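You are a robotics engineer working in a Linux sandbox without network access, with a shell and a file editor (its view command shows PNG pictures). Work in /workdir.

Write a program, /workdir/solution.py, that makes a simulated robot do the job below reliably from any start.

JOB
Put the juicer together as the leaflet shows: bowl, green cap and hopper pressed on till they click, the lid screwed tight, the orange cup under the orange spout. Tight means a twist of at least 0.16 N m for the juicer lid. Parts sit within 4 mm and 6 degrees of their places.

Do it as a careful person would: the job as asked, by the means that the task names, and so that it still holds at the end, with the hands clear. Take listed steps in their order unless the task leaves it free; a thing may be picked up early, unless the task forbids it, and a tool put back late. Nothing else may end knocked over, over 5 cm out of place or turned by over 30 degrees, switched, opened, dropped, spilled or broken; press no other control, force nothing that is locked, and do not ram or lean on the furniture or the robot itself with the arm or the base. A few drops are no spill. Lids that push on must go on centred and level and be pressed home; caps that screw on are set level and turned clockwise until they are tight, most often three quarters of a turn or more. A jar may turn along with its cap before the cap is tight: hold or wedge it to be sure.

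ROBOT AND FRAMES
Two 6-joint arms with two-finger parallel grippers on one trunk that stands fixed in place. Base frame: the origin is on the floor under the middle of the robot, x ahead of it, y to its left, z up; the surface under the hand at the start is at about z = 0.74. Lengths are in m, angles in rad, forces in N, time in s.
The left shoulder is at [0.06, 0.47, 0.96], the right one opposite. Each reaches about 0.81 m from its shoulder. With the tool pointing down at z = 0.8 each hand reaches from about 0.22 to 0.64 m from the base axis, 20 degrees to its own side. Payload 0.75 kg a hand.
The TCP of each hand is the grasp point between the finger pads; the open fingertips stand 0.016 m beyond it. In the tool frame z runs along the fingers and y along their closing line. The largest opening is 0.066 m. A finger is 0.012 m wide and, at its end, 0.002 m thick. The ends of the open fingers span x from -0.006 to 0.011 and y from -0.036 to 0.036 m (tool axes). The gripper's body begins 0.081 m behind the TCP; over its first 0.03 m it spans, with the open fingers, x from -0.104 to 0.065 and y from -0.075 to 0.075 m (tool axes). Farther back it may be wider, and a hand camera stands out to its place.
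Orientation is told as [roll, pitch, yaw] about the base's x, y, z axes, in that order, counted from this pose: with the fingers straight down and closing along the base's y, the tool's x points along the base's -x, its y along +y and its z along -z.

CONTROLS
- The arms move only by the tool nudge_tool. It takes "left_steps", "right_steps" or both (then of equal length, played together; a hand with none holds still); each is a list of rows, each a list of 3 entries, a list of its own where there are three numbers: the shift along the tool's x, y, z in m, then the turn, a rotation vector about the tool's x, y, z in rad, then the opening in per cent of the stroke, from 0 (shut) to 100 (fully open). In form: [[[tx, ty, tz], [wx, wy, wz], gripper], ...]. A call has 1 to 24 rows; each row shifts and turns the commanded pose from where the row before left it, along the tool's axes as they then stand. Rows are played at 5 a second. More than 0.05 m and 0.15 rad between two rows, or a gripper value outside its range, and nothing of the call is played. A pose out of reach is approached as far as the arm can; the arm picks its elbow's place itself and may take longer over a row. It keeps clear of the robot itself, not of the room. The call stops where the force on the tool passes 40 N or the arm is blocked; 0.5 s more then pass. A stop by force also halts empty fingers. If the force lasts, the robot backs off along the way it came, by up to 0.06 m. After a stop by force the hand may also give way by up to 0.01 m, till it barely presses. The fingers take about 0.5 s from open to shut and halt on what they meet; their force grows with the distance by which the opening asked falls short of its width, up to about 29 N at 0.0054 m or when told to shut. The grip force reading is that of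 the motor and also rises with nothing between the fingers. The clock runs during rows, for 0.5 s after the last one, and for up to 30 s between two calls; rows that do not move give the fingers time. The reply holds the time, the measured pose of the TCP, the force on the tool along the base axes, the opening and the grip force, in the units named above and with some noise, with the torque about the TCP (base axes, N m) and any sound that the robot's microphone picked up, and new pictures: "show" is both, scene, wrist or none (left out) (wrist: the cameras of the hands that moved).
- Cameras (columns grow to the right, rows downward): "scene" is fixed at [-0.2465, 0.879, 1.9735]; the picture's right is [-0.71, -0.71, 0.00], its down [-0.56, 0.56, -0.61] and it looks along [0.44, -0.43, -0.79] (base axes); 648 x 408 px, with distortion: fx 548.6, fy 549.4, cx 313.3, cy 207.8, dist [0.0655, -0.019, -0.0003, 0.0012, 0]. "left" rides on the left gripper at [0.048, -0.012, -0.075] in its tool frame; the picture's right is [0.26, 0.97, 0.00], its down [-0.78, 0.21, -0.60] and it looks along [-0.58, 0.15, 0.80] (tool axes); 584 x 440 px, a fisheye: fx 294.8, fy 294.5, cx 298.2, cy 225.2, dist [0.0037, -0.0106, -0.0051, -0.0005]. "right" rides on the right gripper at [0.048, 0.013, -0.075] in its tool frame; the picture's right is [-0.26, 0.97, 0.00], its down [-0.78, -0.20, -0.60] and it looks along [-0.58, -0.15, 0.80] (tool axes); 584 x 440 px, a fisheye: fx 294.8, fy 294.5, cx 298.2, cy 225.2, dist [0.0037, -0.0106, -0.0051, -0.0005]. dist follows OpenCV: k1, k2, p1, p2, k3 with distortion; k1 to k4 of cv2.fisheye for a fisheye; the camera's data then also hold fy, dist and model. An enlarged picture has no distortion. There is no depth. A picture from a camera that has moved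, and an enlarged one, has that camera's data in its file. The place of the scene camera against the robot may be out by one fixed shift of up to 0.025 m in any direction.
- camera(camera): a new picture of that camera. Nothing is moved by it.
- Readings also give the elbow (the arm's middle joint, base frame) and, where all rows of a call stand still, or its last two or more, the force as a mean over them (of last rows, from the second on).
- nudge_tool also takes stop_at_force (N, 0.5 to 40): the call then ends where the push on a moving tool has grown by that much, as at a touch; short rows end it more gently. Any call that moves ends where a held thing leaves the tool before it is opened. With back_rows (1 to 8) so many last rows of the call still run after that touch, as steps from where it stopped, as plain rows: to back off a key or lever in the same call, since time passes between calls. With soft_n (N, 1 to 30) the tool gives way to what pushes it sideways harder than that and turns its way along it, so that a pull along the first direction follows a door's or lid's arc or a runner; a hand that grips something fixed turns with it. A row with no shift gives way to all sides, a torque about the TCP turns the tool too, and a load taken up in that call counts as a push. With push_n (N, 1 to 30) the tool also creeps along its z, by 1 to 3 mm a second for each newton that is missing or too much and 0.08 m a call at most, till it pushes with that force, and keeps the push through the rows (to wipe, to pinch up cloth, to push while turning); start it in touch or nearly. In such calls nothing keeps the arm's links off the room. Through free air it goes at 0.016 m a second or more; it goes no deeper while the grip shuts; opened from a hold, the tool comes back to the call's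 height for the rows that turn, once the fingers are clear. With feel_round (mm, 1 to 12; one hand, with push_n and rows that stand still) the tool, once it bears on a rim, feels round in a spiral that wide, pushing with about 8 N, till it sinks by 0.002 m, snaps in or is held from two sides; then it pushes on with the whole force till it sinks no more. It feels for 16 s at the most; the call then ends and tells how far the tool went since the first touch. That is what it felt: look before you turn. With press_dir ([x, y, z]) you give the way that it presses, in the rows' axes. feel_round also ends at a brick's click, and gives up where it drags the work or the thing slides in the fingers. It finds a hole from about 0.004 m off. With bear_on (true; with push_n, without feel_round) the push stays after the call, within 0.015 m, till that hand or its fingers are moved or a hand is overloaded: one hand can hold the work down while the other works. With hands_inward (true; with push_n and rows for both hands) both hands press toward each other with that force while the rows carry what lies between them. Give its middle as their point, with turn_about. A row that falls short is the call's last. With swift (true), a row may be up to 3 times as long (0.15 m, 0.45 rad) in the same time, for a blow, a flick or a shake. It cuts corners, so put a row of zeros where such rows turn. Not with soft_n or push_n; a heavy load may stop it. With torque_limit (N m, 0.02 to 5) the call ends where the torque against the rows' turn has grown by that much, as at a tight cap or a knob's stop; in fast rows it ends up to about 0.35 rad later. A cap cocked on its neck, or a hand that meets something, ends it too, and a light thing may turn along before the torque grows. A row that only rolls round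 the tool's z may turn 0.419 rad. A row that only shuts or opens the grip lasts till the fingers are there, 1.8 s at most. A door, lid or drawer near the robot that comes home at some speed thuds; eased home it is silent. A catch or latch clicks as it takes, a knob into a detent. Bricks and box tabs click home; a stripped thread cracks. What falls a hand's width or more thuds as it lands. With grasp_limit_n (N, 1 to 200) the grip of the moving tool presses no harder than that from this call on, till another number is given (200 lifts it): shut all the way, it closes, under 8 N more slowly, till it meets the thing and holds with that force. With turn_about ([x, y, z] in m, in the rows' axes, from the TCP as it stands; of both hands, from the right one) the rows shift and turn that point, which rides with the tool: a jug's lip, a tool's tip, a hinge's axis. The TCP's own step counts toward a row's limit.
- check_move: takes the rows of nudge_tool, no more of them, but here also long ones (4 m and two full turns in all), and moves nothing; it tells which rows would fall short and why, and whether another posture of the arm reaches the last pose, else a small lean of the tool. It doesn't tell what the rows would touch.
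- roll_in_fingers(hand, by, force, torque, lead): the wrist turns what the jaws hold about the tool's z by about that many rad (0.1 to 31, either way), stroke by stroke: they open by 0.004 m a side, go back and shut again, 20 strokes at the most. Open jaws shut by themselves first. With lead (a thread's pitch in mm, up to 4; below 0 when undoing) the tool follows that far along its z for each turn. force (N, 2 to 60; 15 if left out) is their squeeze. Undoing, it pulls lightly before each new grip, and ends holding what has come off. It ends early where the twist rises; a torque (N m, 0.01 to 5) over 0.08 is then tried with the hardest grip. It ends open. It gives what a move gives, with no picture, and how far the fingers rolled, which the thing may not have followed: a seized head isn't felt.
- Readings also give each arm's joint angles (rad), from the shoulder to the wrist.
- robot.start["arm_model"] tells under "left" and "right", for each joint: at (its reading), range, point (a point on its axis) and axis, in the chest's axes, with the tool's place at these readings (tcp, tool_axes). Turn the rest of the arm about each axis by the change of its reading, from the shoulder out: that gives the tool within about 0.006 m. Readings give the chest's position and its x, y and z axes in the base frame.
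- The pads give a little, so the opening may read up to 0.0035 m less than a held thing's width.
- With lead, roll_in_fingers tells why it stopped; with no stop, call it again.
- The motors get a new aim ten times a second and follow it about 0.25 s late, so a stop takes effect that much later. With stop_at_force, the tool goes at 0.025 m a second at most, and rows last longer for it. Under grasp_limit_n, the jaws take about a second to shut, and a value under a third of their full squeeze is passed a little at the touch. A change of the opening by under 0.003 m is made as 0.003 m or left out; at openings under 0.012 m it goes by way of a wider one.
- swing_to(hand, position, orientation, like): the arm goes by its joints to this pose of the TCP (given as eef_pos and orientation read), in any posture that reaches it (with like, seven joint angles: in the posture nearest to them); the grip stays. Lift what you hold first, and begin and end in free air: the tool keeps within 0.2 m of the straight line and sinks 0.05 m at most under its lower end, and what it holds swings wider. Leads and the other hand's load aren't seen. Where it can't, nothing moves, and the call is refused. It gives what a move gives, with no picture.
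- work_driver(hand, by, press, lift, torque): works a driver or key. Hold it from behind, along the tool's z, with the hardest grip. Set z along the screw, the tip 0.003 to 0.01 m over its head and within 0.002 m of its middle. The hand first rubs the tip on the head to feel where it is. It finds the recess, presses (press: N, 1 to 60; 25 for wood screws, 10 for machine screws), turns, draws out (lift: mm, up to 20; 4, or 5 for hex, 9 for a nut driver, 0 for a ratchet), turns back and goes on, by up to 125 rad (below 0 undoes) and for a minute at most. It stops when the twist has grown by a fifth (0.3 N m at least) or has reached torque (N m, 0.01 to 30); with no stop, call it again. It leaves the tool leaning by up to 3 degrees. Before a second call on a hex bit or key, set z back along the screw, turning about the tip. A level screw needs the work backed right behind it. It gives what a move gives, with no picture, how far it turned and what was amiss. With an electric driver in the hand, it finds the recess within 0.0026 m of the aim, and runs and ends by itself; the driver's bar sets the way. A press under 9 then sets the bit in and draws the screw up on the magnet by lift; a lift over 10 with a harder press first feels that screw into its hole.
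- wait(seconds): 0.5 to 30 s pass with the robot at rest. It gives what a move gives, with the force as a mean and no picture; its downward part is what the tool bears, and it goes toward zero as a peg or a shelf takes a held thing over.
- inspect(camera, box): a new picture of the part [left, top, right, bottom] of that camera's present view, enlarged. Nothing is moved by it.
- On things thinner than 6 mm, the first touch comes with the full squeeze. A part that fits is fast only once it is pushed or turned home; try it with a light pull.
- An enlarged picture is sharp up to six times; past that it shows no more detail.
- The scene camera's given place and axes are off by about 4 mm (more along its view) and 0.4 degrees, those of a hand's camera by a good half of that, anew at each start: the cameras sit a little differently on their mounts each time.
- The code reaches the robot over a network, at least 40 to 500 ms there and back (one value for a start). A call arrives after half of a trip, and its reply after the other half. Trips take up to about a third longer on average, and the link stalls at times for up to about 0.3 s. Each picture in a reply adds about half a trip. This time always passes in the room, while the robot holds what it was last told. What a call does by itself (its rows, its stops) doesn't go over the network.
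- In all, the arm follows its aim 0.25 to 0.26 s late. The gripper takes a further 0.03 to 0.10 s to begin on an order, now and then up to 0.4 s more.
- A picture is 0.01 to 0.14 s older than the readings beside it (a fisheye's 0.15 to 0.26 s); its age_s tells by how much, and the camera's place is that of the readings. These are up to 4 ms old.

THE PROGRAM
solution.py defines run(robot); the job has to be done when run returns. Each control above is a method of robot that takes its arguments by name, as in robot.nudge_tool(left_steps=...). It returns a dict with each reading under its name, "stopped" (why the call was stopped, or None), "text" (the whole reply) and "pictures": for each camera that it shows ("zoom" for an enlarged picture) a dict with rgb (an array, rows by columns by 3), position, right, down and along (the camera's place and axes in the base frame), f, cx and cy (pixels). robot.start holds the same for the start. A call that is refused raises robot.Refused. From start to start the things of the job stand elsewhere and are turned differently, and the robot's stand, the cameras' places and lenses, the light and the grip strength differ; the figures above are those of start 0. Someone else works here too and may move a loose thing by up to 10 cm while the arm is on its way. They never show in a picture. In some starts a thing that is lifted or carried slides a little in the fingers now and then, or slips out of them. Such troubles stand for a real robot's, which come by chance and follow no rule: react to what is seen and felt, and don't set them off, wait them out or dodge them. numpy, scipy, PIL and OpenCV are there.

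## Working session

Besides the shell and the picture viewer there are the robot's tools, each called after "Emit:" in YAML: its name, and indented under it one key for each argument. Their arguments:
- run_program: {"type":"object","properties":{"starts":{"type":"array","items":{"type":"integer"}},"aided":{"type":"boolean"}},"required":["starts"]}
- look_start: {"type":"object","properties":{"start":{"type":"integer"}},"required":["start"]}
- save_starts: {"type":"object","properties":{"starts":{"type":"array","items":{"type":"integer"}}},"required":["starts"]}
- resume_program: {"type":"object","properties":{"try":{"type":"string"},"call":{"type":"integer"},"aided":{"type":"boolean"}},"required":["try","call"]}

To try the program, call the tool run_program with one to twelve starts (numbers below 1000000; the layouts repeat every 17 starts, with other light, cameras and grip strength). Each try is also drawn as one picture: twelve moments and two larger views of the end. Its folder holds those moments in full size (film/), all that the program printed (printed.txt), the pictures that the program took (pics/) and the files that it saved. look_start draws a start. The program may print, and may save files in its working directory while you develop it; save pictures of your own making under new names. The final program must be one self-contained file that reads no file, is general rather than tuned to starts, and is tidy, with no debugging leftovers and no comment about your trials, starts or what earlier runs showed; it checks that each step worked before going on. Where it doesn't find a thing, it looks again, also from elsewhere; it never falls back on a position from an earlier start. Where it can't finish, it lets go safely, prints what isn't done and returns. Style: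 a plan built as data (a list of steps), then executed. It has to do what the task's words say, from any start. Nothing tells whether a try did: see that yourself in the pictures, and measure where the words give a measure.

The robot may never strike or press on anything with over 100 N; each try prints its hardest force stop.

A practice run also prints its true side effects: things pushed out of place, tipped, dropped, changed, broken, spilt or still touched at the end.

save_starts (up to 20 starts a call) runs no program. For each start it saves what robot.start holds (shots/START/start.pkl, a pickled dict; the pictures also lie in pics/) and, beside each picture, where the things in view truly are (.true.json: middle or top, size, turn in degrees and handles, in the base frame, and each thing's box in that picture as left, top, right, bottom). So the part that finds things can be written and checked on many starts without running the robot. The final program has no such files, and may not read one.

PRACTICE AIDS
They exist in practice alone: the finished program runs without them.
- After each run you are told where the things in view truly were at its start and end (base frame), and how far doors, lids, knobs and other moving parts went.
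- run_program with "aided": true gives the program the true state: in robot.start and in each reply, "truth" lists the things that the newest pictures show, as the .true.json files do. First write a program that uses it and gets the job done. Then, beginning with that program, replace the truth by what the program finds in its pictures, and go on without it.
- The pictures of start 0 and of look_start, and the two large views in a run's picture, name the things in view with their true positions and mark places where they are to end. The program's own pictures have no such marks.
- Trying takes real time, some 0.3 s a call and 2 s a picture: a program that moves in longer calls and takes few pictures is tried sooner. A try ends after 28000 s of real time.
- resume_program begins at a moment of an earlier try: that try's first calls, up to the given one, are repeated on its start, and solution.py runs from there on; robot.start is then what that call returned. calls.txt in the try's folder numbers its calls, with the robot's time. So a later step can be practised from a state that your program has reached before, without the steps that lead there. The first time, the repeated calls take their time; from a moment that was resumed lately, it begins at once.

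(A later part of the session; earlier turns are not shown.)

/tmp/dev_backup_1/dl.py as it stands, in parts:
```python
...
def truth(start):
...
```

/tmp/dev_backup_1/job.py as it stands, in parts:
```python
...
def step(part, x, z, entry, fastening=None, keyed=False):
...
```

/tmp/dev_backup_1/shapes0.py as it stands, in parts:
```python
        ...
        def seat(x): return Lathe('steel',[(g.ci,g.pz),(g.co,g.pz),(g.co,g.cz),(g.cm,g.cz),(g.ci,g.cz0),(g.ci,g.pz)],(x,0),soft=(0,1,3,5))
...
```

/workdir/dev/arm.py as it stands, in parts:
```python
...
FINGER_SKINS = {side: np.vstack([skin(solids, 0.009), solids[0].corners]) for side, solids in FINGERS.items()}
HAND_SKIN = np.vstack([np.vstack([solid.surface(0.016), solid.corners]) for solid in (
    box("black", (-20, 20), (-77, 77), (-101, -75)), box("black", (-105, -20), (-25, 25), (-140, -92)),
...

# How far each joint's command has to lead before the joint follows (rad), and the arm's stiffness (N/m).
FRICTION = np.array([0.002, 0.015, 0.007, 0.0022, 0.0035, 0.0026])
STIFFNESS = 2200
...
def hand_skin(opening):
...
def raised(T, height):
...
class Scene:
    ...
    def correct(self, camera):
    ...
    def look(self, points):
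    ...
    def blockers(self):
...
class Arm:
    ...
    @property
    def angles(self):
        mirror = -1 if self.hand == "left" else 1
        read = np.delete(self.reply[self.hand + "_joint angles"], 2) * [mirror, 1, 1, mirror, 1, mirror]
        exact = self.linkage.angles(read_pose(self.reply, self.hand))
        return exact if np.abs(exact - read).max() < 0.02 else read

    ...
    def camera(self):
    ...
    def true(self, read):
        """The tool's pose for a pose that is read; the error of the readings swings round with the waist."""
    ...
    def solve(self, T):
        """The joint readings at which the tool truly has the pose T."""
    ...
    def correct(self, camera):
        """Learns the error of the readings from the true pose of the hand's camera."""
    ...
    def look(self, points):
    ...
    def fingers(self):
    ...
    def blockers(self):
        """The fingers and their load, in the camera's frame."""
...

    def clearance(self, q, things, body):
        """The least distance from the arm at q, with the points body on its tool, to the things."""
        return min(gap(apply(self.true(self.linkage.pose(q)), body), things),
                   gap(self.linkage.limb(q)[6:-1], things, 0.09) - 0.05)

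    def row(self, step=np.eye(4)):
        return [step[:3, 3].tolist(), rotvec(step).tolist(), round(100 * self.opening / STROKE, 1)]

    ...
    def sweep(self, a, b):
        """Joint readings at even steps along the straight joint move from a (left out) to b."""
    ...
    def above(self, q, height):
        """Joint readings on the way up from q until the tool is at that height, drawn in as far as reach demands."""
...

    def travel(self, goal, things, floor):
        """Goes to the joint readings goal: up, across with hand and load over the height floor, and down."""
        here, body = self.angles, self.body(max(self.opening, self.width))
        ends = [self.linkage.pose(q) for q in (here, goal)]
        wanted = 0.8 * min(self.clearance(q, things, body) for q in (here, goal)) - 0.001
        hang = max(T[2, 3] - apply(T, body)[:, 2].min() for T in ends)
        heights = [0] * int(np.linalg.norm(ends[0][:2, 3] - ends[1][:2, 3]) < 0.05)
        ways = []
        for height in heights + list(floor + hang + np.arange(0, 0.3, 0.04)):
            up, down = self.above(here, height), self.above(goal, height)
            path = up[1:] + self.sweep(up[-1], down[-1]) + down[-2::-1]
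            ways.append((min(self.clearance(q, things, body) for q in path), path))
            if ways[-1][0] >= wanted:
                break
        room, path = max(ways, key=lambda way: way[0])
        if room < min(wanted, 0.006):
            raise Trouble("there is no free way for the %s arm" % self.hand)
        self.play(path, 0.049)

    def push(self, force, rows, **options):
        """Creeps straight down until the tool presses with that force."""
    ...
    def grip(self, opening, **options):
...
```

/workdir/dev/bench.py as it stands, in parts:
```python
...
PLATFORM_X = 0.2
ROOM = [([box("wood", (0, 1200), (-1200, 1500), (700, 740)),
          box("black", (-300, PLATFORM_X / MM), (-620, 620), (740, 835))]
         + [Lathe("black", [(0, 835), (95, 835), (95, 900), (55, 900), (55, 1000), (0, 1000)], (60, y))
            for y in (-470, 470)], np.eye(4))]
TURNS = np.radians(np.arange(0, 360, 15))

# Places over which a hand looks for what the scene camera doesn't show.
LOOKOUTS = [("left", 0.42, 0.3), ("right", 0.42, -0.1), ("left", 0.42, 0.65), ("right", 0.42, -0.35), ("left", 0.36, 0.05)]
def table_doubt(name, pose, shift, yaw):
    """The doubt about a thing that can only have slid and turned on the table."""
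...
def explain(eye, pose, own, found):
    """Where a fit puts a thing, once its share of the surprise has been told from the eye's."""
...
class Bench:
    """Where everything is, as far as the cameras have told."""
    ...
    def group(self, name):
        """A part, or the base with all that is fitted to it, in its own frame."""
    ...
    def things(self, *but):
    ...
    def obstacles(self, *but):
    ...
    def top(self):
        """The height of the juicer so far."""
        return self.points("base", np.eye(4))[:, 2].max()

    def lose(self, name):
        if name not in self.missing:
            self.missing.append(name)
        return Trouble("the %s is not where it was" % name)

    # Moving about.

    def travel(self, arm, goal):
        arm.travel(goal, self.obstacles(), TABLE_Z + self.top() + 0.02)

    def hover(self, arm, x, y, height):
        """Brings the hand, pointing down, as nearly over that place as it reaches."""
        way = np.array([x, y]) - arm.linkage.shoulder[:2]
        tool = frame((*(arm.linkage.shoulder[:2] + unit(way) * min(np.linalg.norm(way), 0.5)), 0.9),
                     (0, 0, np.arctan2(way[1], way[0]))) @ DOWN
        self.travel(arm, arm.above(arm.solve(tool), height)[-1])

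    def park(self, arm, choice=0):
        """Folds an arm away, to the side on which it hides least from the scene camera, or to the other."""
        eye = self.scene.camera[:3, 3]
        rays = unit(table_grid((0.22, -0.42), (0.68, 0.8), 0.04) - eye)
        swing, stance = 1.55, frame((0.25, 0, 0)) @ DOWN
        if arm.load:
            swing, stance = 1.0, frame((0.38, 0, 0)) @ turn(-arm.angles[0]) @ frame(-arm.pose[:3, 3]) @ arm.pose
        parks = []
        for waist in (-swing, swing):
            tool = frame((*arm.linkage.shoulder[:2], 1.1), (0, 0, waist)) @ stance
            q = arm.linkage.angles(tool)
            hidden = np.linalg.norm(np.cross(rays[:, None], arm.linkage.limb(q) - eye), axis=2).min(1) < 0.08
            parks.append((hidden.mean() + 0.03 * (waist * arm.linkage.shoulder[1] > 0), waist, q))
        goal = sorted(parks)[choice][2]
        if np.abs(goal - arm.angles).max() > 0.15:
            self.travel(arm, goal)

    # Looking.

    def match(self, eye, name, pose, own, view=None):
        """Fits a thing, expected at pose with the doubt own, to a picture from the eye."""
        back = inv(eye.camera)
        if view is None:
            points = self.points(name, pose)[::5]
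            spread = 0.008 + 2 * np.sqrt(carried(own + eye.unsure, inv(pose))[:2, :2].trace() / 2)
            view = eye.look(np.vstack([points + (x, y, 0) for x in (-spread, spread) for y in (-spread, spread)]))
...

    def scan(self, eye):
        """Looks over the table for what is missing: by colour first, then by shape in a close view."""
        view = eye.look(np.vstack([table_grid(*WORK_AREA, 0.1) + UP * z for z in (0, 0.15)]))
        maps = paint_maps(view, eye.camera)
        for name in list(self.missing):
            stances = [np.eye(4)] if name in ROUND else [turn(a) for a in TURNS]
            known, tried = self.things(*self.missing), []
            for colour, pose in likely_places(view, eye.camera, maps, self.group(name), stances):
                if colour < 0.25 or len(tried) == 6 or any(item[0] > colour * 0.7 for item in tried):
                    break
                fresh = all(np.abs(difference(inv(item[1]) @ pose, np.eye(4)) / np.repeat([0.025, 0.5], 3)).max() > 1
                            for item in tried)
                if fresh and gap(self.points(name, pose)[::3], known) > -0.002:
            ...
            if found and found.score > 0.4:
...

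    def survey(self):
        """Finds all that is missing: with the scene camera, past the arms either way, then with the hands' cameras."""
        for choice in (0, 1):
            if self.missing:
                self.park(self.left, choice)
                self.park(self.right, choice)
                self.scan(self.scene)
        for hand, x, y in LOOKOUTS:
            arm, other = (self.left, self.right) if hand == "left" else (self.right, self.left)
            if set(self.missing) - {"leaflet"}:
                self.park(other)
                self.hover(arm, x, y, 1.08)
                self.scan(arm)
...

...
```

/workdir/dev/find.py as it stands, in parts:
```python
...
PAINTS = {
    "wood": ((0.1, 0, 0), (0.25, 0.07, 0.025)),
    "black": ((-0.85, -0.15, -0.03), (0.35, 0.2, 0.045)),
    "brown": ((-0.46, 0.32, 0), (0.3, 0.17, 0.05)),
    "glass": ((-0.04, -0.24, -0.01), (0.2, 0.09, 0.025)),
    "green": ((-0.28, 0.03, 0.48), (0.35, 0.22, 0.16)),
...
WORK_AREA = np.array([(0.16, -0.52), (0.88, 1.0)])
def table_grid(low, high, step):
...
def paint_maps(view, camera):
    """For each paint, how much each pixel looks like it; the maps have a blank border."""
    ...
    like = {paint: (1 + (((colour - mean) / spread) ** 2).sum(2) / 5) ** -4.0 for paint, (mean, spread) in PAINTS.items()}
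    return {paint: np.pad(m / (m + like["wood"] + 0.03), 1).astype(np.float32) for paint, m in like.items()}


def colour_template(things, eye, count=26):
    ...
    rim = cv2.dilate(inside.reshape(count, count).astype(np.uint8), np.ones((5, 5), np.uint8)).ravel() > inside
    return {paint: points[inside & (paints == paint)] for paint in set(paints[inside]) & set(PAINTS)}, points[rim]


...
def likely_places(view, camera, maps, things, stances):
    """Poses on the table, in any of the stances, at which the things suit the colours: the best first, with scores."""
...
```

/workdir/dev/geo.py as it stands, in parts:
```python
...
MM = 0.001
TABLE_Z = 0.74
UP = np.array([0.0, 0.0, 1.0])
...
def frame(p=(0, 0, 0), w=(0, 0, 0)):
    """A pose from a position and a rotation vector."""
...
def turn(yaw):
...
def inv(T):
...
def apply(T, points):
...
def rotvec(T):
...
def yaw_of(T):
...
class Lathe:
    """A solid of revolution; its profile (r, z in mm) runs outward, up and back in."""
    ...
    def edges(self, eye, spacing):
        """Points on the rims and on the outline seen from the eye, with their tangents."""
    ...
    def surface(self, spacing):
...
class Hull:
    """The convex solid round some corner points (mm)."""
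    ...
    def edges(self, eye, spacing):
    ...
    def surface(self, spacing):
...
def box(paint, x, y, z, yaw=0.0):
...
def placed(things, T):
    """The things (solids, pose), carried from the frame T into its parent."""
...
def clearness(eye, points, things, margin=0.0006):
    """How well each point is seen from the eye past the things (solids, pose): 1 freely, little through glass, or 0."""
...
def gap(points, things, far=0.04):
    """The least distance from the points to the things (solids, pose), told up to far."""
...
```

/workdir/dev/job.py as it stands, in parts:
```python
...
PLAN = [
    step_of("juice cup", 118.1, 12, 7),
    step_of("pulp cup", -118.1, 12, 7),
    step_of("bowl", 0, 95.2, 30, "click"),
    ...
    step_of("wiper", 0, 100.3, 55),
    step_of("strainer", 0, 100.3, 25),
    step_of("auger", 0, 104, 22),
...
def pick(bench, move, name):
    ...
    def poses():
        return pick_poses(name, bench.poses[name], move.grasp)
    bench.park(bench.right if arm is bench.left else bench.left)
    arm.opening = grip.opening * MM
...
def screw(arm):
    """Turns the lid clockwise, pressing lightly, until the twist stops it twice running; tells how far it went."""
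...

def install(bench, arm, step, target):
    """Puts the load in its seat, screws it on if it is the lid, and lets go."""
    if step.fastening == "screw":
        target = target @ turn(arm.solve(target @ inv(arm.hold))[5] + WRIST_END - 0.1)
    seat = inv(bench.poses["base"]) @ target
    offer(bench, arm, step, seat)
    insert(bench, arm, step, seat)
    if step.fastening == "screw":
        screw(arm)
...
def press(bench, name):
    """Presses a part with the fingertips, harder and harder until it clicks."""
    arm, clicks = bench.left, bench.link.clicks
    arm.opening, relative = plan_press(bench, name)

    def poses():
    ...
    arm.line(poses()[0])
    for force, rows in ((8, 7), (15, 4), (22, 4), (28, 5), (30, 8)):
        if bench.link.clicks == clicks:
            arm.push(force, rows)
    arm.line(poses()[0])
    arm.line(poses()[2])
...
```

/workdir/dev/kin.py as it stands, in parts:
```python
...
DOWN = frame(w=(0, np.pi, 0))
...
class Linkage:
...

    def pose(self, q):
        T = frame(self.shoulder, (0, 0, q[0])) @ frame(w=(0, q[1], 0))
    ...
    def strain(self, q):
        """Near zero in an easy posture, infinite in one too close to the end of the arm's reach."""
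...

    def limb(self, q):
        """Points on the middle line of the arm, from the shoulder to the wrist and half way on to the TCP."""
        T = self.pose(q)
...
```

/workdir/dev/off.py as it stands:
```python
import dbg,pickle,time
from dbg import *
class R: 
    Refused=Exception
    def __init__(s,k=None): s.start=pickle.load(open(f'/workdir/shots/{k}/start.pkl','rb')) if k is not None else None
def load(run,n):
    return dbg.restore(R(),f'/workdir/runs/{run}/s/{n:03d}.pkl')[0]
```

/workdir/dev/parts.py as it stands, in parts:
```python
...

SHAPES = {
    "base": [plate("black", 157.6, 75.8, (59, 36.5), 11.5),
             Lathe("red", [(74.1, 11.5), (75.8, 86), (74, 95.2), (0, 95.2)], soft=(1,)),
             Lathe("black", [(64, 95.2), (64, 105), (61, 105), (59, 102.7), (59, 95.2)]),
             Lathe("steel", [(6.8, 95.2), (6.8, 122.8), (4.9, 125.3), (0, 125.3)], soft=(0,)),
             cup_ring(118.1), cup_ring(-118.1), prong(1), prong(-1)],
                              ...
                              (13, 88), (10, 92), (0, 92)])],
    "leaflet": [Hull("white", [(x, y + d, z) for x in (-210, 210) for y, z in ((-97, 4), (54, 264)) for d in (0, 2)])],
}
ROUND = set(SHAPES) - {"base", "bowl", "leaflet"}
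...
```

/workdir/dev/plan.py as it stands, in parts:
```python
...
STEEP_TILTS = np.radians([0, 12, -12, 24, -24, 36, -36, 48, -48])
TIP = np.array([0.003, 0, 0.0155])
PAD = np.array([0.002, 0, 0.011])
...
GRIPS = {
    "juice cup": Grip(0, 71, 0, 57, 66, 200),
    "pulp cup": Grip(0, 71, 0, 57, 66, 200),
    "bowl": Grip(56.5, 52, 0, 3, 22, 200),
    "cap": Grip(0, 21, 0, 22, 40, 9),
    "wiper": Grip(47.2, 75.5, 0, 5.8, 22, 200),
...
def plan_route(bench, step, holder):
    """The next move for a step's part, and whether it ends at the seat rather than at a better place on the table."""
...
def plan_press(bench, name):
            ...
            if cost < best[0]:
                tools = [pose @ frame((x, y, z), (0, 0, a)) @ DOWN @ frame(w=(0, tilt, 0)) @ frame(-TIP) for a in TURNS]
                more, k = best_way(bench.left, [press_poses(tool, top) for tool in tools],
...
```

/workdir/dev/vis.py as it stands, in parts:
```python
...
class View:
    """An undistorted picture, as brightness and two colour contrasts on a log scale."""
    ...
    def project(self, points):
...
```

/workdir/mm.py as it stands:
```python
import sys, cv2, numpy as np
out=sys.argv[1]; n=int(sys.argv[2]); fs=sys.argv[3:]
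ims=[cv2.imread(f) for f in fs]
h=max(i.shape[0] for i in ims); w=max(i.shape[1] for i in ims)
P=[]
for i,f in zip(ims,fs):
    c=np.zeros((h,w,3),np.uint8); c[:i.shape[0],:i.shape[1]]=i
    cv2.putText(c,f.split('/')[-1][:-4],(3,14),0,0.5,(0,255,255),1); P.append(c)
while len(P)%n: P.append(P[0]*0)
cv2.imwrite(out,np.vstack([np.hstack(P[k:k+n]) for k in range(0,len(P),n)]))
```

```bash
cd /workdir/dev; cat > ed.py <<'E'
def sub(f,a,b,n=1):
    s=open(f).read(); assert s.count(a)>=1,(f,a); open(f,'w').write(s.replace(a,b) if n==0 else s.replace(a,b,n))
def cut(f,a,b,new):
    """replace from marker a up to (not incl.) marker b; b None = end of file"""
    s=open(f).read(); i=s.index(a); j=len(s) if b is None else s.index(b,i+len(a)); open(f,'w').write(s[:i]+new+s[j:])
E
python - <<'E'
from ed import *
import re
# order of shapes = order of search
s=open('parts.py').read()
i=s.index('SHAPES = {'); j=s.index('}\nROUND')
items=re.split(r'\n(?=    ")',s[i+len('SHAPES = {'):j].rstrip('\n'))[1:]
d={re.match(r'    "([a-z ]+)"',x).group(1):x for x in items}
order=['base','bowl','lid','wiper','strainer','hopper','juice cup','auger','cap','pusher','pulp cup','leaflet']
s=s[:i]+'# In the order in which they are sought: the least mistakable first.\nSHAPES = {\n'+'\n'.join(d[k] for k in order)+'\n'+s[j:]
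s=s.replace('Hull("white", [(x, y + d','Hull("print", [(x, y + d')
open('parts.py','w').write(s)
sub('find.py','''    return {paint: np.pad(m / (m + like["wood"] + 0.03), 1).astype(np.float32) for paint, m in like.items()}
''','''    maps = {paint: m / (m + like["wood"] + 0.03) for paint, m in like.items()}
    detail = np.abs(colour[..., 0] - cv2.GaussianBlur(colour[..., 0], (0, 0), 2))
    maps["print"] = (np.minimum(cv2.GaussianBlur(detail, (0, 0), 4) / 0.08, 1)
                     * np.minimum(cv2.GaussianBlur(maps["white"] + maps["grey"], (0, 0), 4) / 0.3, 1))
    return {paint: np.pad(m, 1).astype(np.float32) for paint, m in maps.items()}


def erase(view, camera, maps, things):
    """Blanks the maps where these things are seen, so that nothing else is sought there."""
    for solids, pose in placed(things, inv(camera)):
        for solid in solids:
            points = apply(pose, solid.edges(inv(pose)[:3, 3], 0.008)[0])
            pixels = view.project(points[points[:, 2] > 0.02]).clip(-9999, 9999).astype(np.int32) + 1
            for m in maps.values() if len(pixels) else []:
                cv2.fillConvexPoly(m, cv2.convexHull(pixels), 0)
''')
sub('find.py','for paint in set(paints[inside]) & set(PAINTS)}','for paint in sorted(set(paints[inside]) - {"steel"})}')
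cut('kin.py','    def pose(self, q):','    def angles','''    def links(self, q):
        """The poses of the upper arm, the forearm and the tool, each with its z along its length."""
        upper = frame(self.shoulder, (0, 0, q[0])) @ frame(w=(0, q[1] + self.crank, 0))
        fore = upper @ frame((0, 0, self.upper), (0, q[2] - self.crank, 0))
        wrist = fore @ frame((0, 0, self.fore), (0, 0, q[3])) @ frame(w=(0, q[4], 0))
        return upper, fore, wrist @ frame((0, 0, self.hand), (0, 0, q[5]))

    def pose(self, q):
        return self.links(q)[2]

''')
cut('kin.py','\n    def limb',None,'')
cut('arm.py','HAND_SKIN =','\n# How far','''HAND = [box("black", (-20, 20), (-77, 77), (-101, -75)), box("black", (-105, -20), (-25, 25), (-140, -92)),
        box("black", (20, 70), (-32, 32), (-100, -72))]
HAND_SKIN = np.vstack([np.vstack([solid.surface(0.016), solid.corners]) for solid in HAND])
WRIST = [Lathe("black", [(0, -240), (55, -240), (55, -100), (0, -100)])]
LIMB = [Lathe("black", [(0, -45), (60, -45), (60, 350), (0, 350)])]
''')
cut('arm.py','    def clearance(self','    def row(','''    def solids(self, q):
        """The whole arm at the joint readings q, as things."""
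        upper, fore, tool = self.linkage.links(q)
        return [(LIMB, upper), (LIMB, fore), (WRIST + HAND, tool)] + placed(self.fingers(), tool)

    def clearance(self, q, things, body):
        """The least distance from the arm at q, with the points body on its tool, to the things."""
        _, fore, tool = self.linkage.links(q)
        spine = np.vstack([np.linspace(fore[:3, 3], fore[:3, 3] + self.linkage.fore * fore[:3, 2], 7),
                           apply(tool, (0, 0, -0.15))])
        return min(gap(apply(self.true(tool), body), things), gap(spine, things, 0.09) - 0.05)

''')
cut('bench.py','ROOM =','TURNS','''ROOM = [([box("wood", (0, 1200), (-1200, 1500), (700, 740)),
          box("black", (-300, PLATFORM_X / MM), (-620, 620), (740, 835)),
          Lathe("black", [(0, 835), (65, 835), (65, 2000), (0, 2000)], (-255, 0))]
         + [Lathe("black", [(0, 835), (95, 835), (95, 900), (55, 900), (55, 1000), (0, 1000)], (60, y))
            for y in (-470, 470)], np.eye(4))]
''')
sub('bench.py','''# Places over which''','''# Ways to fold an arm away: its swing toward the other arm (rad), and the TCP's reach and height.
PARKS = [(2.15, 0.33, 0.97), (1.55, 0.24, 1.1), (-1.55, 0.24, 1.1)]

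# Places over which''')
cut('bench.py','    def travel(self','    def hover','''    def travel(self, arm, goal):
        other = self.other(arm)
        arm.travel(goal, self.obstacles() + other.solids(other.angles), TABLE_Z + self.top() + 0.02)

''')
sub('bench.py','''    # Moving about.
''','''    # Moving about.

    def other(self, arm):
        return self.right if arm is self.left else self.left
''')
cut('bench.py','    def park(self','    # Looking','''    def park(self, arm, choice=0):
        """Folds an arm away, with its load upright, where it hides least from the scene camera, or least but one."""
        table, shoulder = table_grid((0.22, -0.42), (0.68, 0.8), 0.03), arm.linkage.shoulder
        stance = turn(-arm.angles[0]) @ frame(-arm.pose[:3, 3]) @ arm.pose if arm.load else DOWN
        parks = []
        for swing, reach, height in [(1.0, 0.38, 1.1), (-1.0, 0.38, 1.1)] if arm.load else PARKS:
            q = arm.linkage.angles(frame((*shoulder[:2], height), (0, 0, -swing * np.sign(shoulder[1])))
                                   @ frame((reach, 0, 0)) @ stance)
            parks.append((0.03 * (swing < 0) - clearness(self.scene.camera[:3, 3], table, arm.solids(q)).mean(), q))
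        goal = sorted(parks, key=lambda item: item[0])[choice][1]
        if np.abs(goal - arm.angles).max() > 0.15:
            self.travel(arm, goal)

''')
cut('bench.py','    def scan(self','    def survey','''    def seek(self, eye, view, maps, name):
        """Tries the places that suit a thing's colours by its shape in a close view; gives the best fit, or None."""
        stances = [np.eye(4)] if name in ROUND else [turn(a) for a in (TURNS[15:22] if name == "leaflet" else TURNS)]
        known, tried, best, merit = self.things(*self.missing), [], None, 0
        for colour, pose in likely_places(view, eye.camera, maps, self.group(name), stances):
            if colour < max(0.22, merit / 0.7) or len(tried) == 6:
                break
            fresh = all(np.linalg.norm((pose - other)[:3, 3]) > 0.025 or np.linalg.norm(rotvec(inv(other) @ pose)) > 0.5
                        for other in tried)
            if fresh and gap(self.points(name, pose)[::3], known) > -0.004:
                tried.append(pose)
                own = table_doubt(name, pose, 0.007, 0.13)
                found, _ = self.match(eye, name, pose, own)
                if found.score > 0.4 and colour * found.score > merit:
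                    best, merit = (explain(eye, pose, own, found), found.pose), colour * found.score
        return best

    def scan(self, eye):
        """Looks over the table for what is missing."""
        view = eye.look(np.vstack([table_grid(*WORK_AREA, 0.1) + UP * z for z in (0, 0.15)]))
        maps = paint_maps(view, eye.camera)
        arms = [thing for arm in (self.left, self.right)
                for thing in (placed(arm.blockers(), arm.camera) if arm is eye else arm.solids(arm.angles))]
        erase(view, eye.camera, maps, arms + [(ROOM[0][0][1:], np.eye(4))] + self.things(*self.missing))
        for name in [name for name in SHAPES if name in self.missing]:
            found = self.seek(eye, view, maps, name)
            if found:
                self.poses[name], seen = found
                self.missing.remove(name)
                self.sighted.discard(name)
                if name == "base" or eye is not self.scene:
                    eye.correct(self.poses[name] @ inv(seen))
                erase(view, eye.camera, maps, placed(self.group(name), self.poses[name]))

''')
sub('bench.py','''            arm, other = (self.left, self.right) if hand == "left" else (self.right, self.left)
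            if set(self.missing) - {"leaflet"}:
                self.park(other)
''','''            arm = getattr(self, hand)
            if set(self.missing) - {"leaflet"}:
                self.park(self.other(arm))
''')
sub('job.py','bench.park(bench.right if arm is bench.left else bench.left)','bench.park(bench.other(arm))')
E
cat > t_find3.py <<'E'
from off import *
S=pickle.load(open('/workdir/v/scenes.pkl','rb')); ims=[]
for s in S:
    v=View(s['pic']); cam=v.pose; maps=paint_maps(v,cam)
    c=likely_places(v,cam,maps,[(SHAPES['leaflet'],np.eye(4))],[turn(a) for a in TURNS[15:22]])
    T=s['poses'].get('leaflet')
    print(s['start'],s['k'],f'{c[0][0]:.2f}',c[0][1][:2,3]*1000,int(np.degrees(yaw_of(c[0][1]))),'|',None if T is None else (T[:2,3]*1000,int(np.degrees(yaw_of(T)))))
for k in range(17):
    b=Bench(R(k)); out=[]
    for arm in (b.left,b.right):
        table, shoulder = table_grid((0.22, -0.42), (0.68, 0.8), 0.03), arm.linkage.shoulder
        for swing, reach, height in PARKS:
            q = arm.linkage.angles(frame((*shoulder[:2], height), (0, 0, -swing * np.sign(shoulder[1])))@ frame((reach, 0, 0)) @ DOWN)
            out.append(int(100-100*clearness(b.scene.camera[:3, 3], table, arm.solids(q)).mean()))
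            if k==0: print(q,arm.linkage.strain(q),arm.clearance(q,ROOM,hand_skin(0.066)))
    print(k,out,end='; ')
E
OMP_NUM_THREADS=1 python t_find3.py
```

```text
17 0 0.69 [800.7 142.2] -90 | None
17 1 0.69 [800.7 142.2] -90 | None
18 0 0.70 [804.3 302.5] -90 | None
18 1 0.70 [804.3 302.5] -90 | None
19 0 0.74 [700.8 165.1] -105 | (array([706., 141.]), -96)
19 1 0.74 [700.8 165.1] -105 | (array([706., 141.]), -96)
22 0 0.65 [795.1 266.9] -90 | None
22 1 0.51 [807.1 230.9] -90 | None
23 0 0.56 [851.1 322.8] -135 | (array([743., 151.]), -98)
23 1 0.63 [723.3 127.3] -105 | (array([743., 151.]), -98)
24 0 0.53 [356.2 905.5] -75 | None
24 1 0.61 [724.5 168.7] -90 | None
25 0 0.69 [709. 326.] -90 | None
25 1 0.69 [709. 326.] -90 | None
26 0 0.59 [801.  49.] -59 | None
26 1 0.59 [801.  49.] -59 | None
27 0 0.64 [802.1 218.1] -75 | None
27 1 0.64 [790.1 218.1] -75 | None
28 0 0.68 [768. 296.] -120 | (array([767., 276.]), -94)
28 1 0.68 [768. 296.] -120 | (array([767., 276.]), -94)
29 0 0.71 [800.2  48.2] -90 | None
29 1 0.72 [800.2  48.2] -90 | None
[-2.1 -0.   1.9 -0.   1.3 -0. ] 6.293700121729672e-36 0.039999999999999994
[-1.6 -0.4  1.8  0.   1.7  0. ] 1.5117371806684864e-39 0.039999999999999994
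[ 1.6 -0.4  1.8 -0.   1.7 -0. ] 1.5117371806684864e-39 0.039999999999999994
[ 2.1 -0.   1.9  0.   1.3  0. ] 2.4841598252424048e-36 0.039999999999999994
[ 1.6 -0.4  1.8 -0.   1.7  0. ] 6.719082187148217e-38 0.039999999999999994
[-1.6 -0.4  1.8  0.   1.7 -0. ] 6.719082187148217e-38 0.039999999999999994
0 [8, 30, 30, 0, 0, 0]; 1 [0, 0, 0, 0, 0, 0]; 2 [0, 2, 0, 1, 10, 3]; 3 [0, 0, 6, 0, 0, 0]; 4 [0, 0, 0, 0, 0, 0]; 5 [0, 0, 8, 0, 0, 0]; 6 [0, 0, 12, 0, 0, 0]; 7 [0, 0, 0, 0, 0, 0]; 8 [0, 0, 0, 0, 0, 0]; 9 [6, 32, 26, 0, 0, 0]; 10 [0, 0, 0, 0, 10, 5]; 11 [4, 8, 38, 0, 0, 0]; 12 [0, 0, 0, 0, 0, 0]; 13 [18, 25, 63, 0, 0, 0]; 14 [23, 27, 52, 0, 0, 0]; 15 [0, 0, 0, 62, 27, 20]; 16 [19, 26, 58, 0, 0, 0]; 
```

```bash
cd /workdir/dev; python - <<'E'
from ed import *
sub('bench.py','''where it hides least from the scene camera, or least but one."""''','''where it hides least from the scene camera, or else on the other side."""''')
sub('bench.py','def park(self, arm, choice=0):','def park(self, arm, other_side=False):')
sub('bench.py','''            parks.append((0.03 * (swing < 0) - clearness(self.scene.camera[:3, 3], table, arm.solids(q)).mean(), q))
        goal = sorted(parks, key=lambda item: item[0])[choice][1]
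''','''            parks.append((1 - clearness(self.scene.camera[:3, 3], table, arm.solids(q)).mean() + 0.03 * (swing < 0), q))
        parks.sort(key=lambda item: item[0])
        goal = parks[-1 if other_side and parks[0][0] > 0 else 0][1]
''')
sub('bench.py','''        for choice in (0, 1):
            if self.missing:
                self.park(self.left, choice)
                self.park(self.right, choice)
''','''        for other_side in (False, True):
            if self.missing:
                self.park(self.left, other_side)
                self.park(self.right, other_side)
''')
E
cat > _a.py <<'E'
from off import *
b=load('028_start4',275); arm=b.left; step=PLAN[4]
move,d=plan_route(b,step,arm); seat=inv(b.poses['base'])@move.target
clear = max(b.top() + 0.025 - seat[2, 3], step.entry + 0.035)
goal=arm.solve(raised(b.poses["base"] @ seat @ inv(arm.hold), clear)); here=arm.angles
np.set_printoptions(precision=3)
body=arm.body(0.022); things=b.obstacles()
print(here,goal,arm.linkage.strain(here),arm.linkage.strain(goal),arm.pose[:3,3],arm.linkage.pose(goal)[:3,3],[arm.clearance(q,things,body) for q in (here,goal)])
for h in (0.95,1.0,1.1):
    up,down=arm.above(here,h),arm.above(goal,h)
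    path = up[1:] + arm.sweep(up[-1], down[-1]) + down[-2::-1]
    print(h,len(up),len(down),[(int(arm.linkage.pose(q)[2,3]*1000),int(arm.clearance(q,things,body)*1000)) for q in path])
E
OMP_NUM_THREADS=1 python _a.py
```

```text
[ 0.573  0.607  1.368 -0.03   1.149 -0.181] [-0.366  0.11   1.594 -0.024  1.414 -1.347] 0.001067208267901366 0.05450231231457379 [0.482 0.736 0.854] [0.426 0.325 1.012] [np.float64(0.02341566753566078), np.float64(0.009180414709073575)]
0.95 4 1 [(889, 17), (924, 12), (950, 17), (956, 0), (963, 0), (969, 0), (975, 0), (981, 0), (986, 0), (991, 0), (996, 0), (1000, 0), (1004, 0), (1008, 0), (1012, 9)]
1.0 6 1 [(889, 17), (924, 12), (959, 12), (994, 4), (1000, 2), (1002, 0), (1004, 0), (1006, 0), (1008, 0), (1009, 0), (1011, 0), (1011, 0), (1012, 0), (1012, 0), (1012, 0), (1012, 0), (1012, 9)]
1.1 8 4 [(889, 17), (924, 12), (959, 12), (994, 4), (1029, 3), (1064, 1), (1099, 13), (1101, 15), (1103, 17), (1104, 18), (1105, 20), (1106, 20), (1106, 20), (1106, 20), (1106, 20), (1105, 19), (1103, 18), (1102, 16), (1099, 14), (1082, 1), (1047, 17), (1012, 9)]
```

```bash
cd /workdir/dev; grep -h "^  anchor" ../runs/028_start{1,2,4}/log.txt | cut -c1-300; python - <<'E'
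from ed import *
# cap: press home in the grip; fingertip contact edge by tilt
sub('plan.py','''tools = [pose @ frame((x, y, z), (0, 0, a)) @ DOWN @ frame(w=(0, tilt, 0)) @ frame(-TIP) for a in TURNS]''','''touch = DOWN @ frame(w=(0, tilt, 0)) @ frame(-TIP + (0.004 * np.sign(tilt), 0, 0))
                tools = [pose @ frame((x, y, z), (0, 0, a)) @ touch for a in TURNS]''')
sub('plan.py','TIP = np.array([0.003, 0, 0.0155])','TIP = np.array([0.0037, 0, 0.0155])')
sub('job.py','''    if step.fastening == "screw":
        screw(arm)
''','''    if step.fastening == "screw":
        screw(arm)
    elif step.fastening == "click" and not GRIPS[step.part].offset:
        arm.grip(0, grasp_limit_n=200)
        bear_down(arm, (8, 12, 16, 20, 24), 0.005)
''')
sub('job.py','''def install(''','''def bear_down(arm, forces, travel):
    """Presses harder and harder until there is a click or the hand has gone down by more than travel."""
    clicks, height = arm.link.clicks, arm.pose[2, 3]
    for force in forces:
        if arm.link.clicks == clicks and height - arm.pose[2, 3] < travel:
            arm.push(force, 7 if force == forces[0] else 4)


def install(''')
sub('job.py','''    for force, rows in ((8, 7), (15, 4), (22, 4), (28, 5), (30, 8)):
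        if bench.link.clicks == clicks:
            arm.push(force, rows)
''','''    bear_down(arm, (8, 15, 21, 26, 30, 30), 0.016)
''')
sub('job.py','''    arm, clicks = bench.left, bench.link.clicks
''','''    arm = bench.left
''')
sub('job.py','''    """Presses a part with the fingertips, harder and harder until it clicks."""''','''    """Presses a part home with the fingertips."""''')
E
OMP_NUM_THREADS=1 python -c "
from job import *
for t in (0.2,-0.2):
    T=DOWN @ frame(w=(0, t, 0)) @ frame(-TIP + (0.004 * np.sign(t), 0, 0)); print(apply(T,[(-0.001,0,0.0155),(0.0084,0,0.0155)]))"
```

```text
  anchor [35 t=56.4] cpu 0.9 base [0, -2] -1d juic [-1, -6] pulp [0, -11] bowl [1, -1] 0d cap [0, -9] wipe [1, 0] stra [-2, 0] auge [-1, -3] lid [1, -2] hopp [0, -7] push [-1, -4]
  anchor [34 t=42.9] cpu 0.9 base [2, -1] -1d pulp [1, -2] bowl [3, 1] -0d cap [2, -1] wipe [3, -1] stra [-1, -3] auge [-2, -1] lid [2, -2] hopp [1, -3] push [2, -2] leaf [-352, 569] -85d juic [1, -1]
  anchor [24 t=24.8] cpu 0.8 base [-1, 0] -0d juic [0, 1] pulp [-1, -3] bowl [-1, -1] -0d cap [-1, -2] wipe [0, 1] stra [-1, 1] auge [-1, 3] lid [0, 1] hopp [1, -1] push [0, 0] leaf [-183, 86] 180d
[[ 0.00068605  0.         -0.00013907]
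 [-0.00852658  0.          0.00172842]]
[[ 0.00852658  0.          0.00172842]
 [-0.00068605  0.         -0.00013907]]
```

```bash
cd /workdir/runs; ls 028_start1/o | grep -E "auger|strainer" | tr '\n' ' '; python ../mm.py ../v/a.jpg 3 $(ls 028_start1/o/*sight_auger* 028_start1/o/*hold_auger* | sed -n '1p;2p;3p') $(ls 028_start1/o/*sight_strainer* 028_start1/o/*hold_strainer* | sed -n '1p;2p;3p')
```

```text
011_scan_strainer.jpg 012_scan_auger.jpg 213_sight_strainer.jpg 215_sight_strainer.jpg 221_check_hold_strainer.jpg 223_check_hold_strainer.jpg 227_check_hold_strainer.jpg 232_check_hold_strainer.jpg 235_seated_strainer.jpg 237_sight_auger.jpg 239_sight_auger.jpg 247_check_hold_auger.jpg 249_check_hold_auger.jpg 253_check_hold_auger.jpg 261_check_hold_auger.jpg 264_seated_auger.jpg 
```

View /workdir/v/a.jpg

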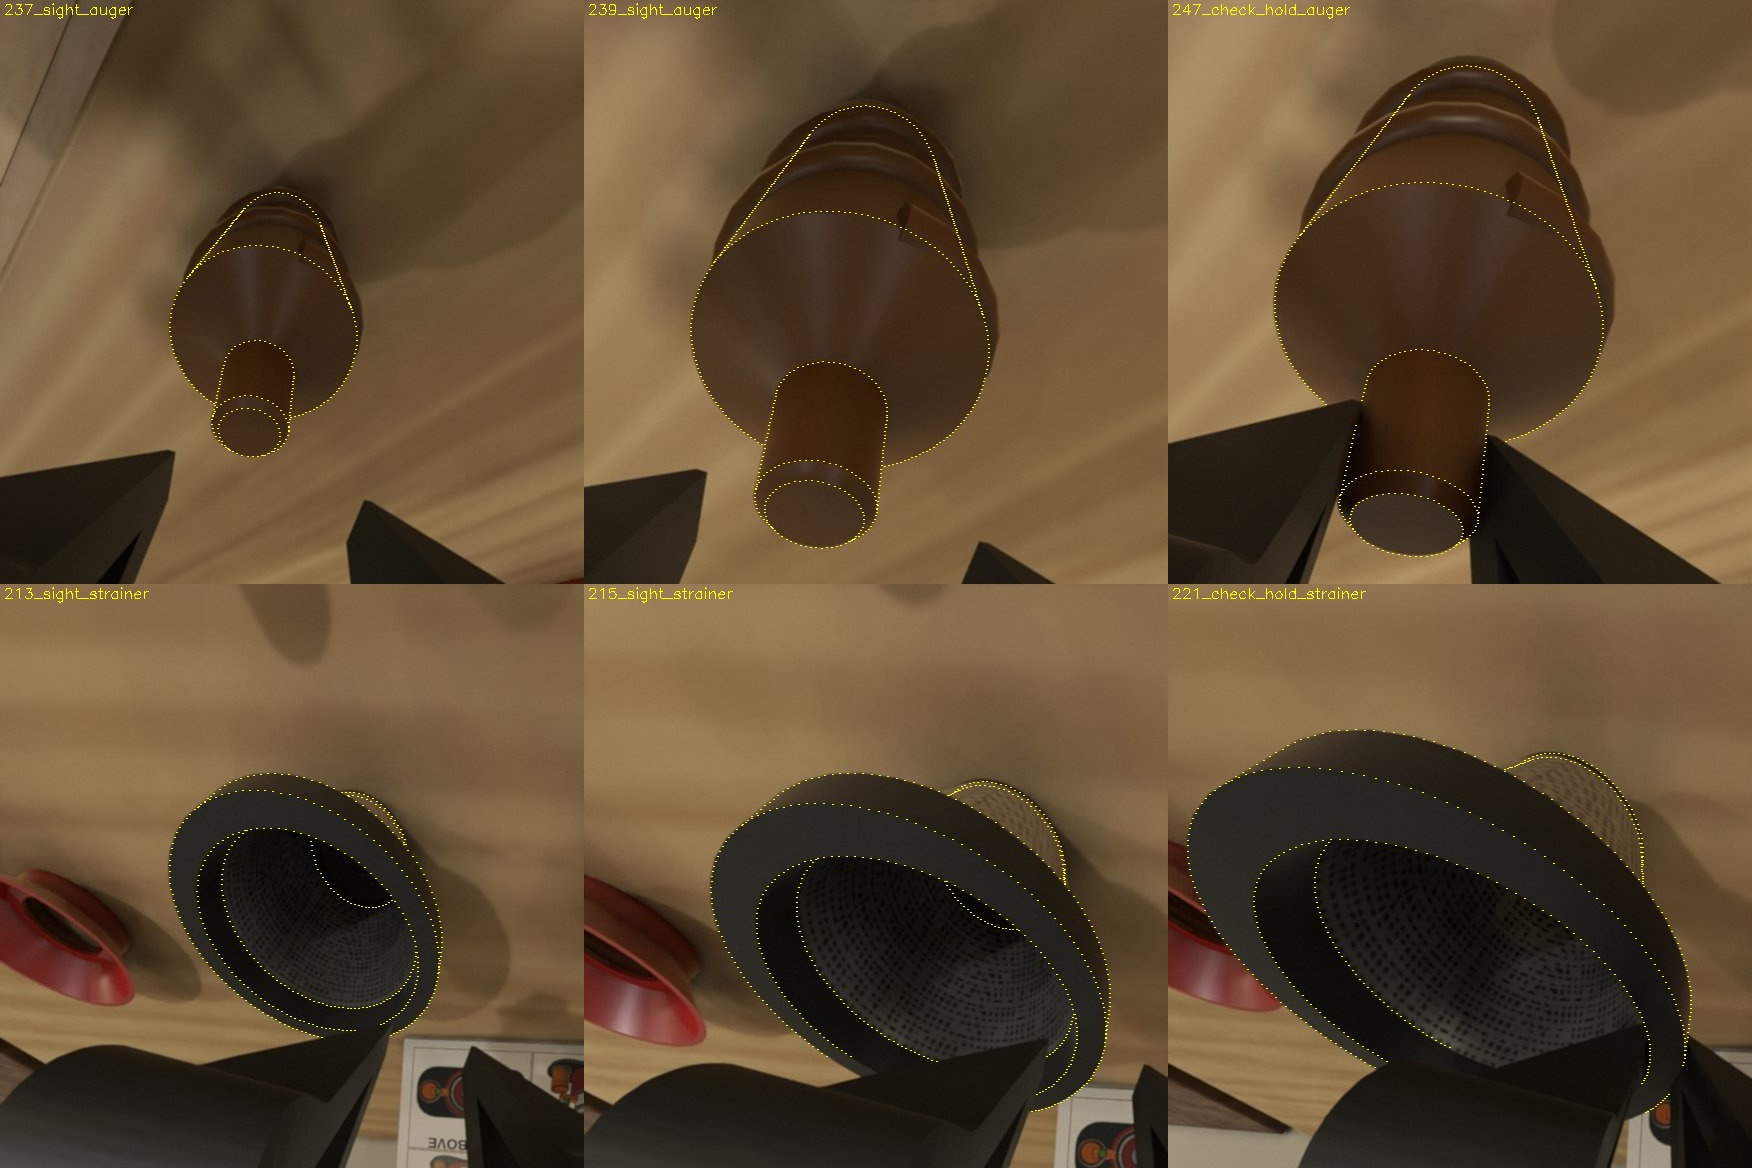

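```bash
cd /workdir/dev; python - <<'E'
import dl
for t in dl.truth(6).values(): print(t['name'],t['size'],t['foot_top_z'])
E
grep -h -E "sight (auger|strainer|wiper)|check_hold (auger|strainer|wiper)" ../runs/028_start{1,2}/log.txt | cut -c1-90 | head -40
```

```text
juicer base [0.316, 0.152, 0.125] [0.74, 0.865]
juice cup [0.06, 0.06, 0.078] [0.74, 0.818]
pulp cup [0.06, 0.06, 0.078] [0.74, 0.818]
wiper frame [0.107, 0.107, 0.07] [0.74, 0.81]
juicer strainer [0.098, 0.098, 0.085] [0.74, 0.825]
juicer auger [0.059, 0.058, 0.094] [0.74, 0.834]
food pusher [0.048, 0.048, 0.092] [0.74, 0.832]
juicer bowl [0.222, 0.14, 0.06] [0.74, 0.8]
drip stop cap [0.022, 0.022, 0.022] [0.74, 0.762]
juicer lid [0.125, 0.125, 0.105] [0.74, 0.845]
juicer hopper [0.094, 0.094, 0.036] [0.74, 0.776]
juicer leaflet [0.42, 0.193, 0.265] [0.74, 1.005]
   [187] sight wiper 0.82 n=600 d=[ 1.1 -1.2  1.6] [ 0.5  0.1 -0. ]
   [189] sight wiper 0.82 n=809 d=[ 0.2 -0.   0. ] [-0.1 -0.   0. ]
   [197] check_hold wiper 0.78 n=701 d=[-1.9 -1.9 -0.1] [ 0.1  0.2 -1.7]
   [199] check_hold wiper 0.71 n=711 d=[-0.4  0.1 -0.1] [ 0.1  0.3 -0.1]
   [203] check_hold wiper 0.71 n=712 d=[-0.2  0.  -0.1] [ 0.   0.1 -0. ]
   [208] check_hold wiper 0.78 n=712 d=[ 0.2  1.1 -0.4] [ 0.9 -0.   0.1]
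   [213] sight strainer 0.75 n=442 d=[ 3.8 -4.5 -2. ] [ 0.2 -0.5  0. ]
   [215] sight strainer 0.72 n=517 d=[-0.4 -0.3  0.5] [-0.1  0.  -0. ]
   [221] check_hold strainer 0.71 n=493 d=[ 1.3  1.4 -0.8] [ 1.6 -0.5  0.6]
   [223] check_hold strainer 0.73 n=496 d=[ 1.4  2.4 -1.9] [ 2.1 -0.6  0.5]
   [227] check_hold strainer 0.72 n=499 d=[ 0.1 -0.1 -0.2] [ 0.  -0.   0.1]
   [232] check_hold strainer 0.66 n=518 d=[-3.9 -1.6  1.7] [-1.5  2.4 -0.4]
   [237] sight auger 0.64 n=336 d=[ 2.3 -3.6  3.2] [-0.9 -0.8 -0. ]
   [239] sight auger 0.61 n=527 d=[-0.4  0.1 -0.3] [ 0.3  0.  -0. ]
   [247] check_hold auger 0.51 n=525 d=[ 0.3 -1.4 -0.4] [-0.1 -0.8  0.1]
   [249] check_hold auger 0.50 n=536 d=[ 0.2 -0.4 -0. ] [-0.3 -0.1  0. ]
   [253] check_hold auger 0.52 n=536 d=[-0.4  0.4  0.7] [-0.  0.  0.]
   [261] check_hold auger 0.47 n=548 d=[-1.6  2.  -0. ] [1.3 1.  0. ]
   [213] sight wiper 0.77 n=692 d=[ 1.3 -1.9  1.8] [-1.1 -0.4 -0. ]
   [216] sight wiper 0.76 n=854 d=[-0.2  0.2  0.3] [ 0. -0.  0.]
   [224] check_hold wiper 0.74 n=752 d=[-1.4 -0.5 -0.1] [ 0.  -0.4  1.3]
   [226] check_hold wiper 0.66 n=735 d=[ 0.5 -0.5 -0.5] [-0.3  0.3 -0.6]
   [230] check_hold wiper 0.69 n=738 d=[ 0.   0.  -0.1] [-0. -0. -0.]
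   [235] check_hold wiper 0.72 n=744 d=[-0.7  0.   0.1] [0.  0.6 0. ]
   [242] sight strainer 0.73 n=379 d=[ 4.5  1.7 -0.6] [ 0.1  0.1 -0. ]
   [244] sight strainer 0.73 n=478 d=[-0.2  0.1  0. ] [-0.  -0.3  0. ]
   [250] check_hold strainer 0.71 n=424 d=[ 5.9 -2.3 -2.6] [-2.  -1.3 -2.7]
   [252] check_hold strainer 0.73 n=417 d=[ 0.6 -0.6 -0. ] [-0.5 -0.4 -0. ]
   [261] sight strainer 0.69 n=346 d=[ 0.5  0.6 -2. ] [-0.2 -1.  -0. ]
   [263] sight strainer 0.65 n=421 d=[0.8 0.5 0.4] [ 0.1 -0.2  0. ]
   [271] check_hold strainer 0.73 n=413 d=[ 0.8  3.1 -2.3] [ 2.8 -0.1  0.7]
   [273] check_hold strainer 0.66 n=408 d=[-0.2  0.3 -0. ] [0.2 0.1 0. ]
   [278] check_hold strainer 0.71 n=408 d=[ 0.1  0.  -0.2] [-0.  -0.1  0. ]
   [286] check_hold strainer 0.73 n=396 d=[-4.6  1.4  0.7] [ 0.9  3.1 -0.2]
   [293] sight auger 0.73 n=294 d=[-0.6 -2.7  2.3] [-0.3 -0.5  0. ]
   [295] sight auger 0.71 n=475 d=[-0.2  0.   0.4] [-0.1 -0.1 -0. ]
   [301] check_hold auger 0.75 n=335 d=[ 0.7 -0.  -0.2] [-0.3 -0.5  0. ]
   [303] check_hold auger 0.74 n=336 d=[-0.1  0.2 -0.5] [ 0.2  0.1 -0. ]
   [312] sight auger 0.70 n=237 d=[ 0.5  1.3 -0.3] [-0.3 -0.3 -0. ]
   [317] sight auger 0.69 n=401 d=[ 0.3 -0.2 -0.1] [-0.2 -0.1 -0. ]
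```

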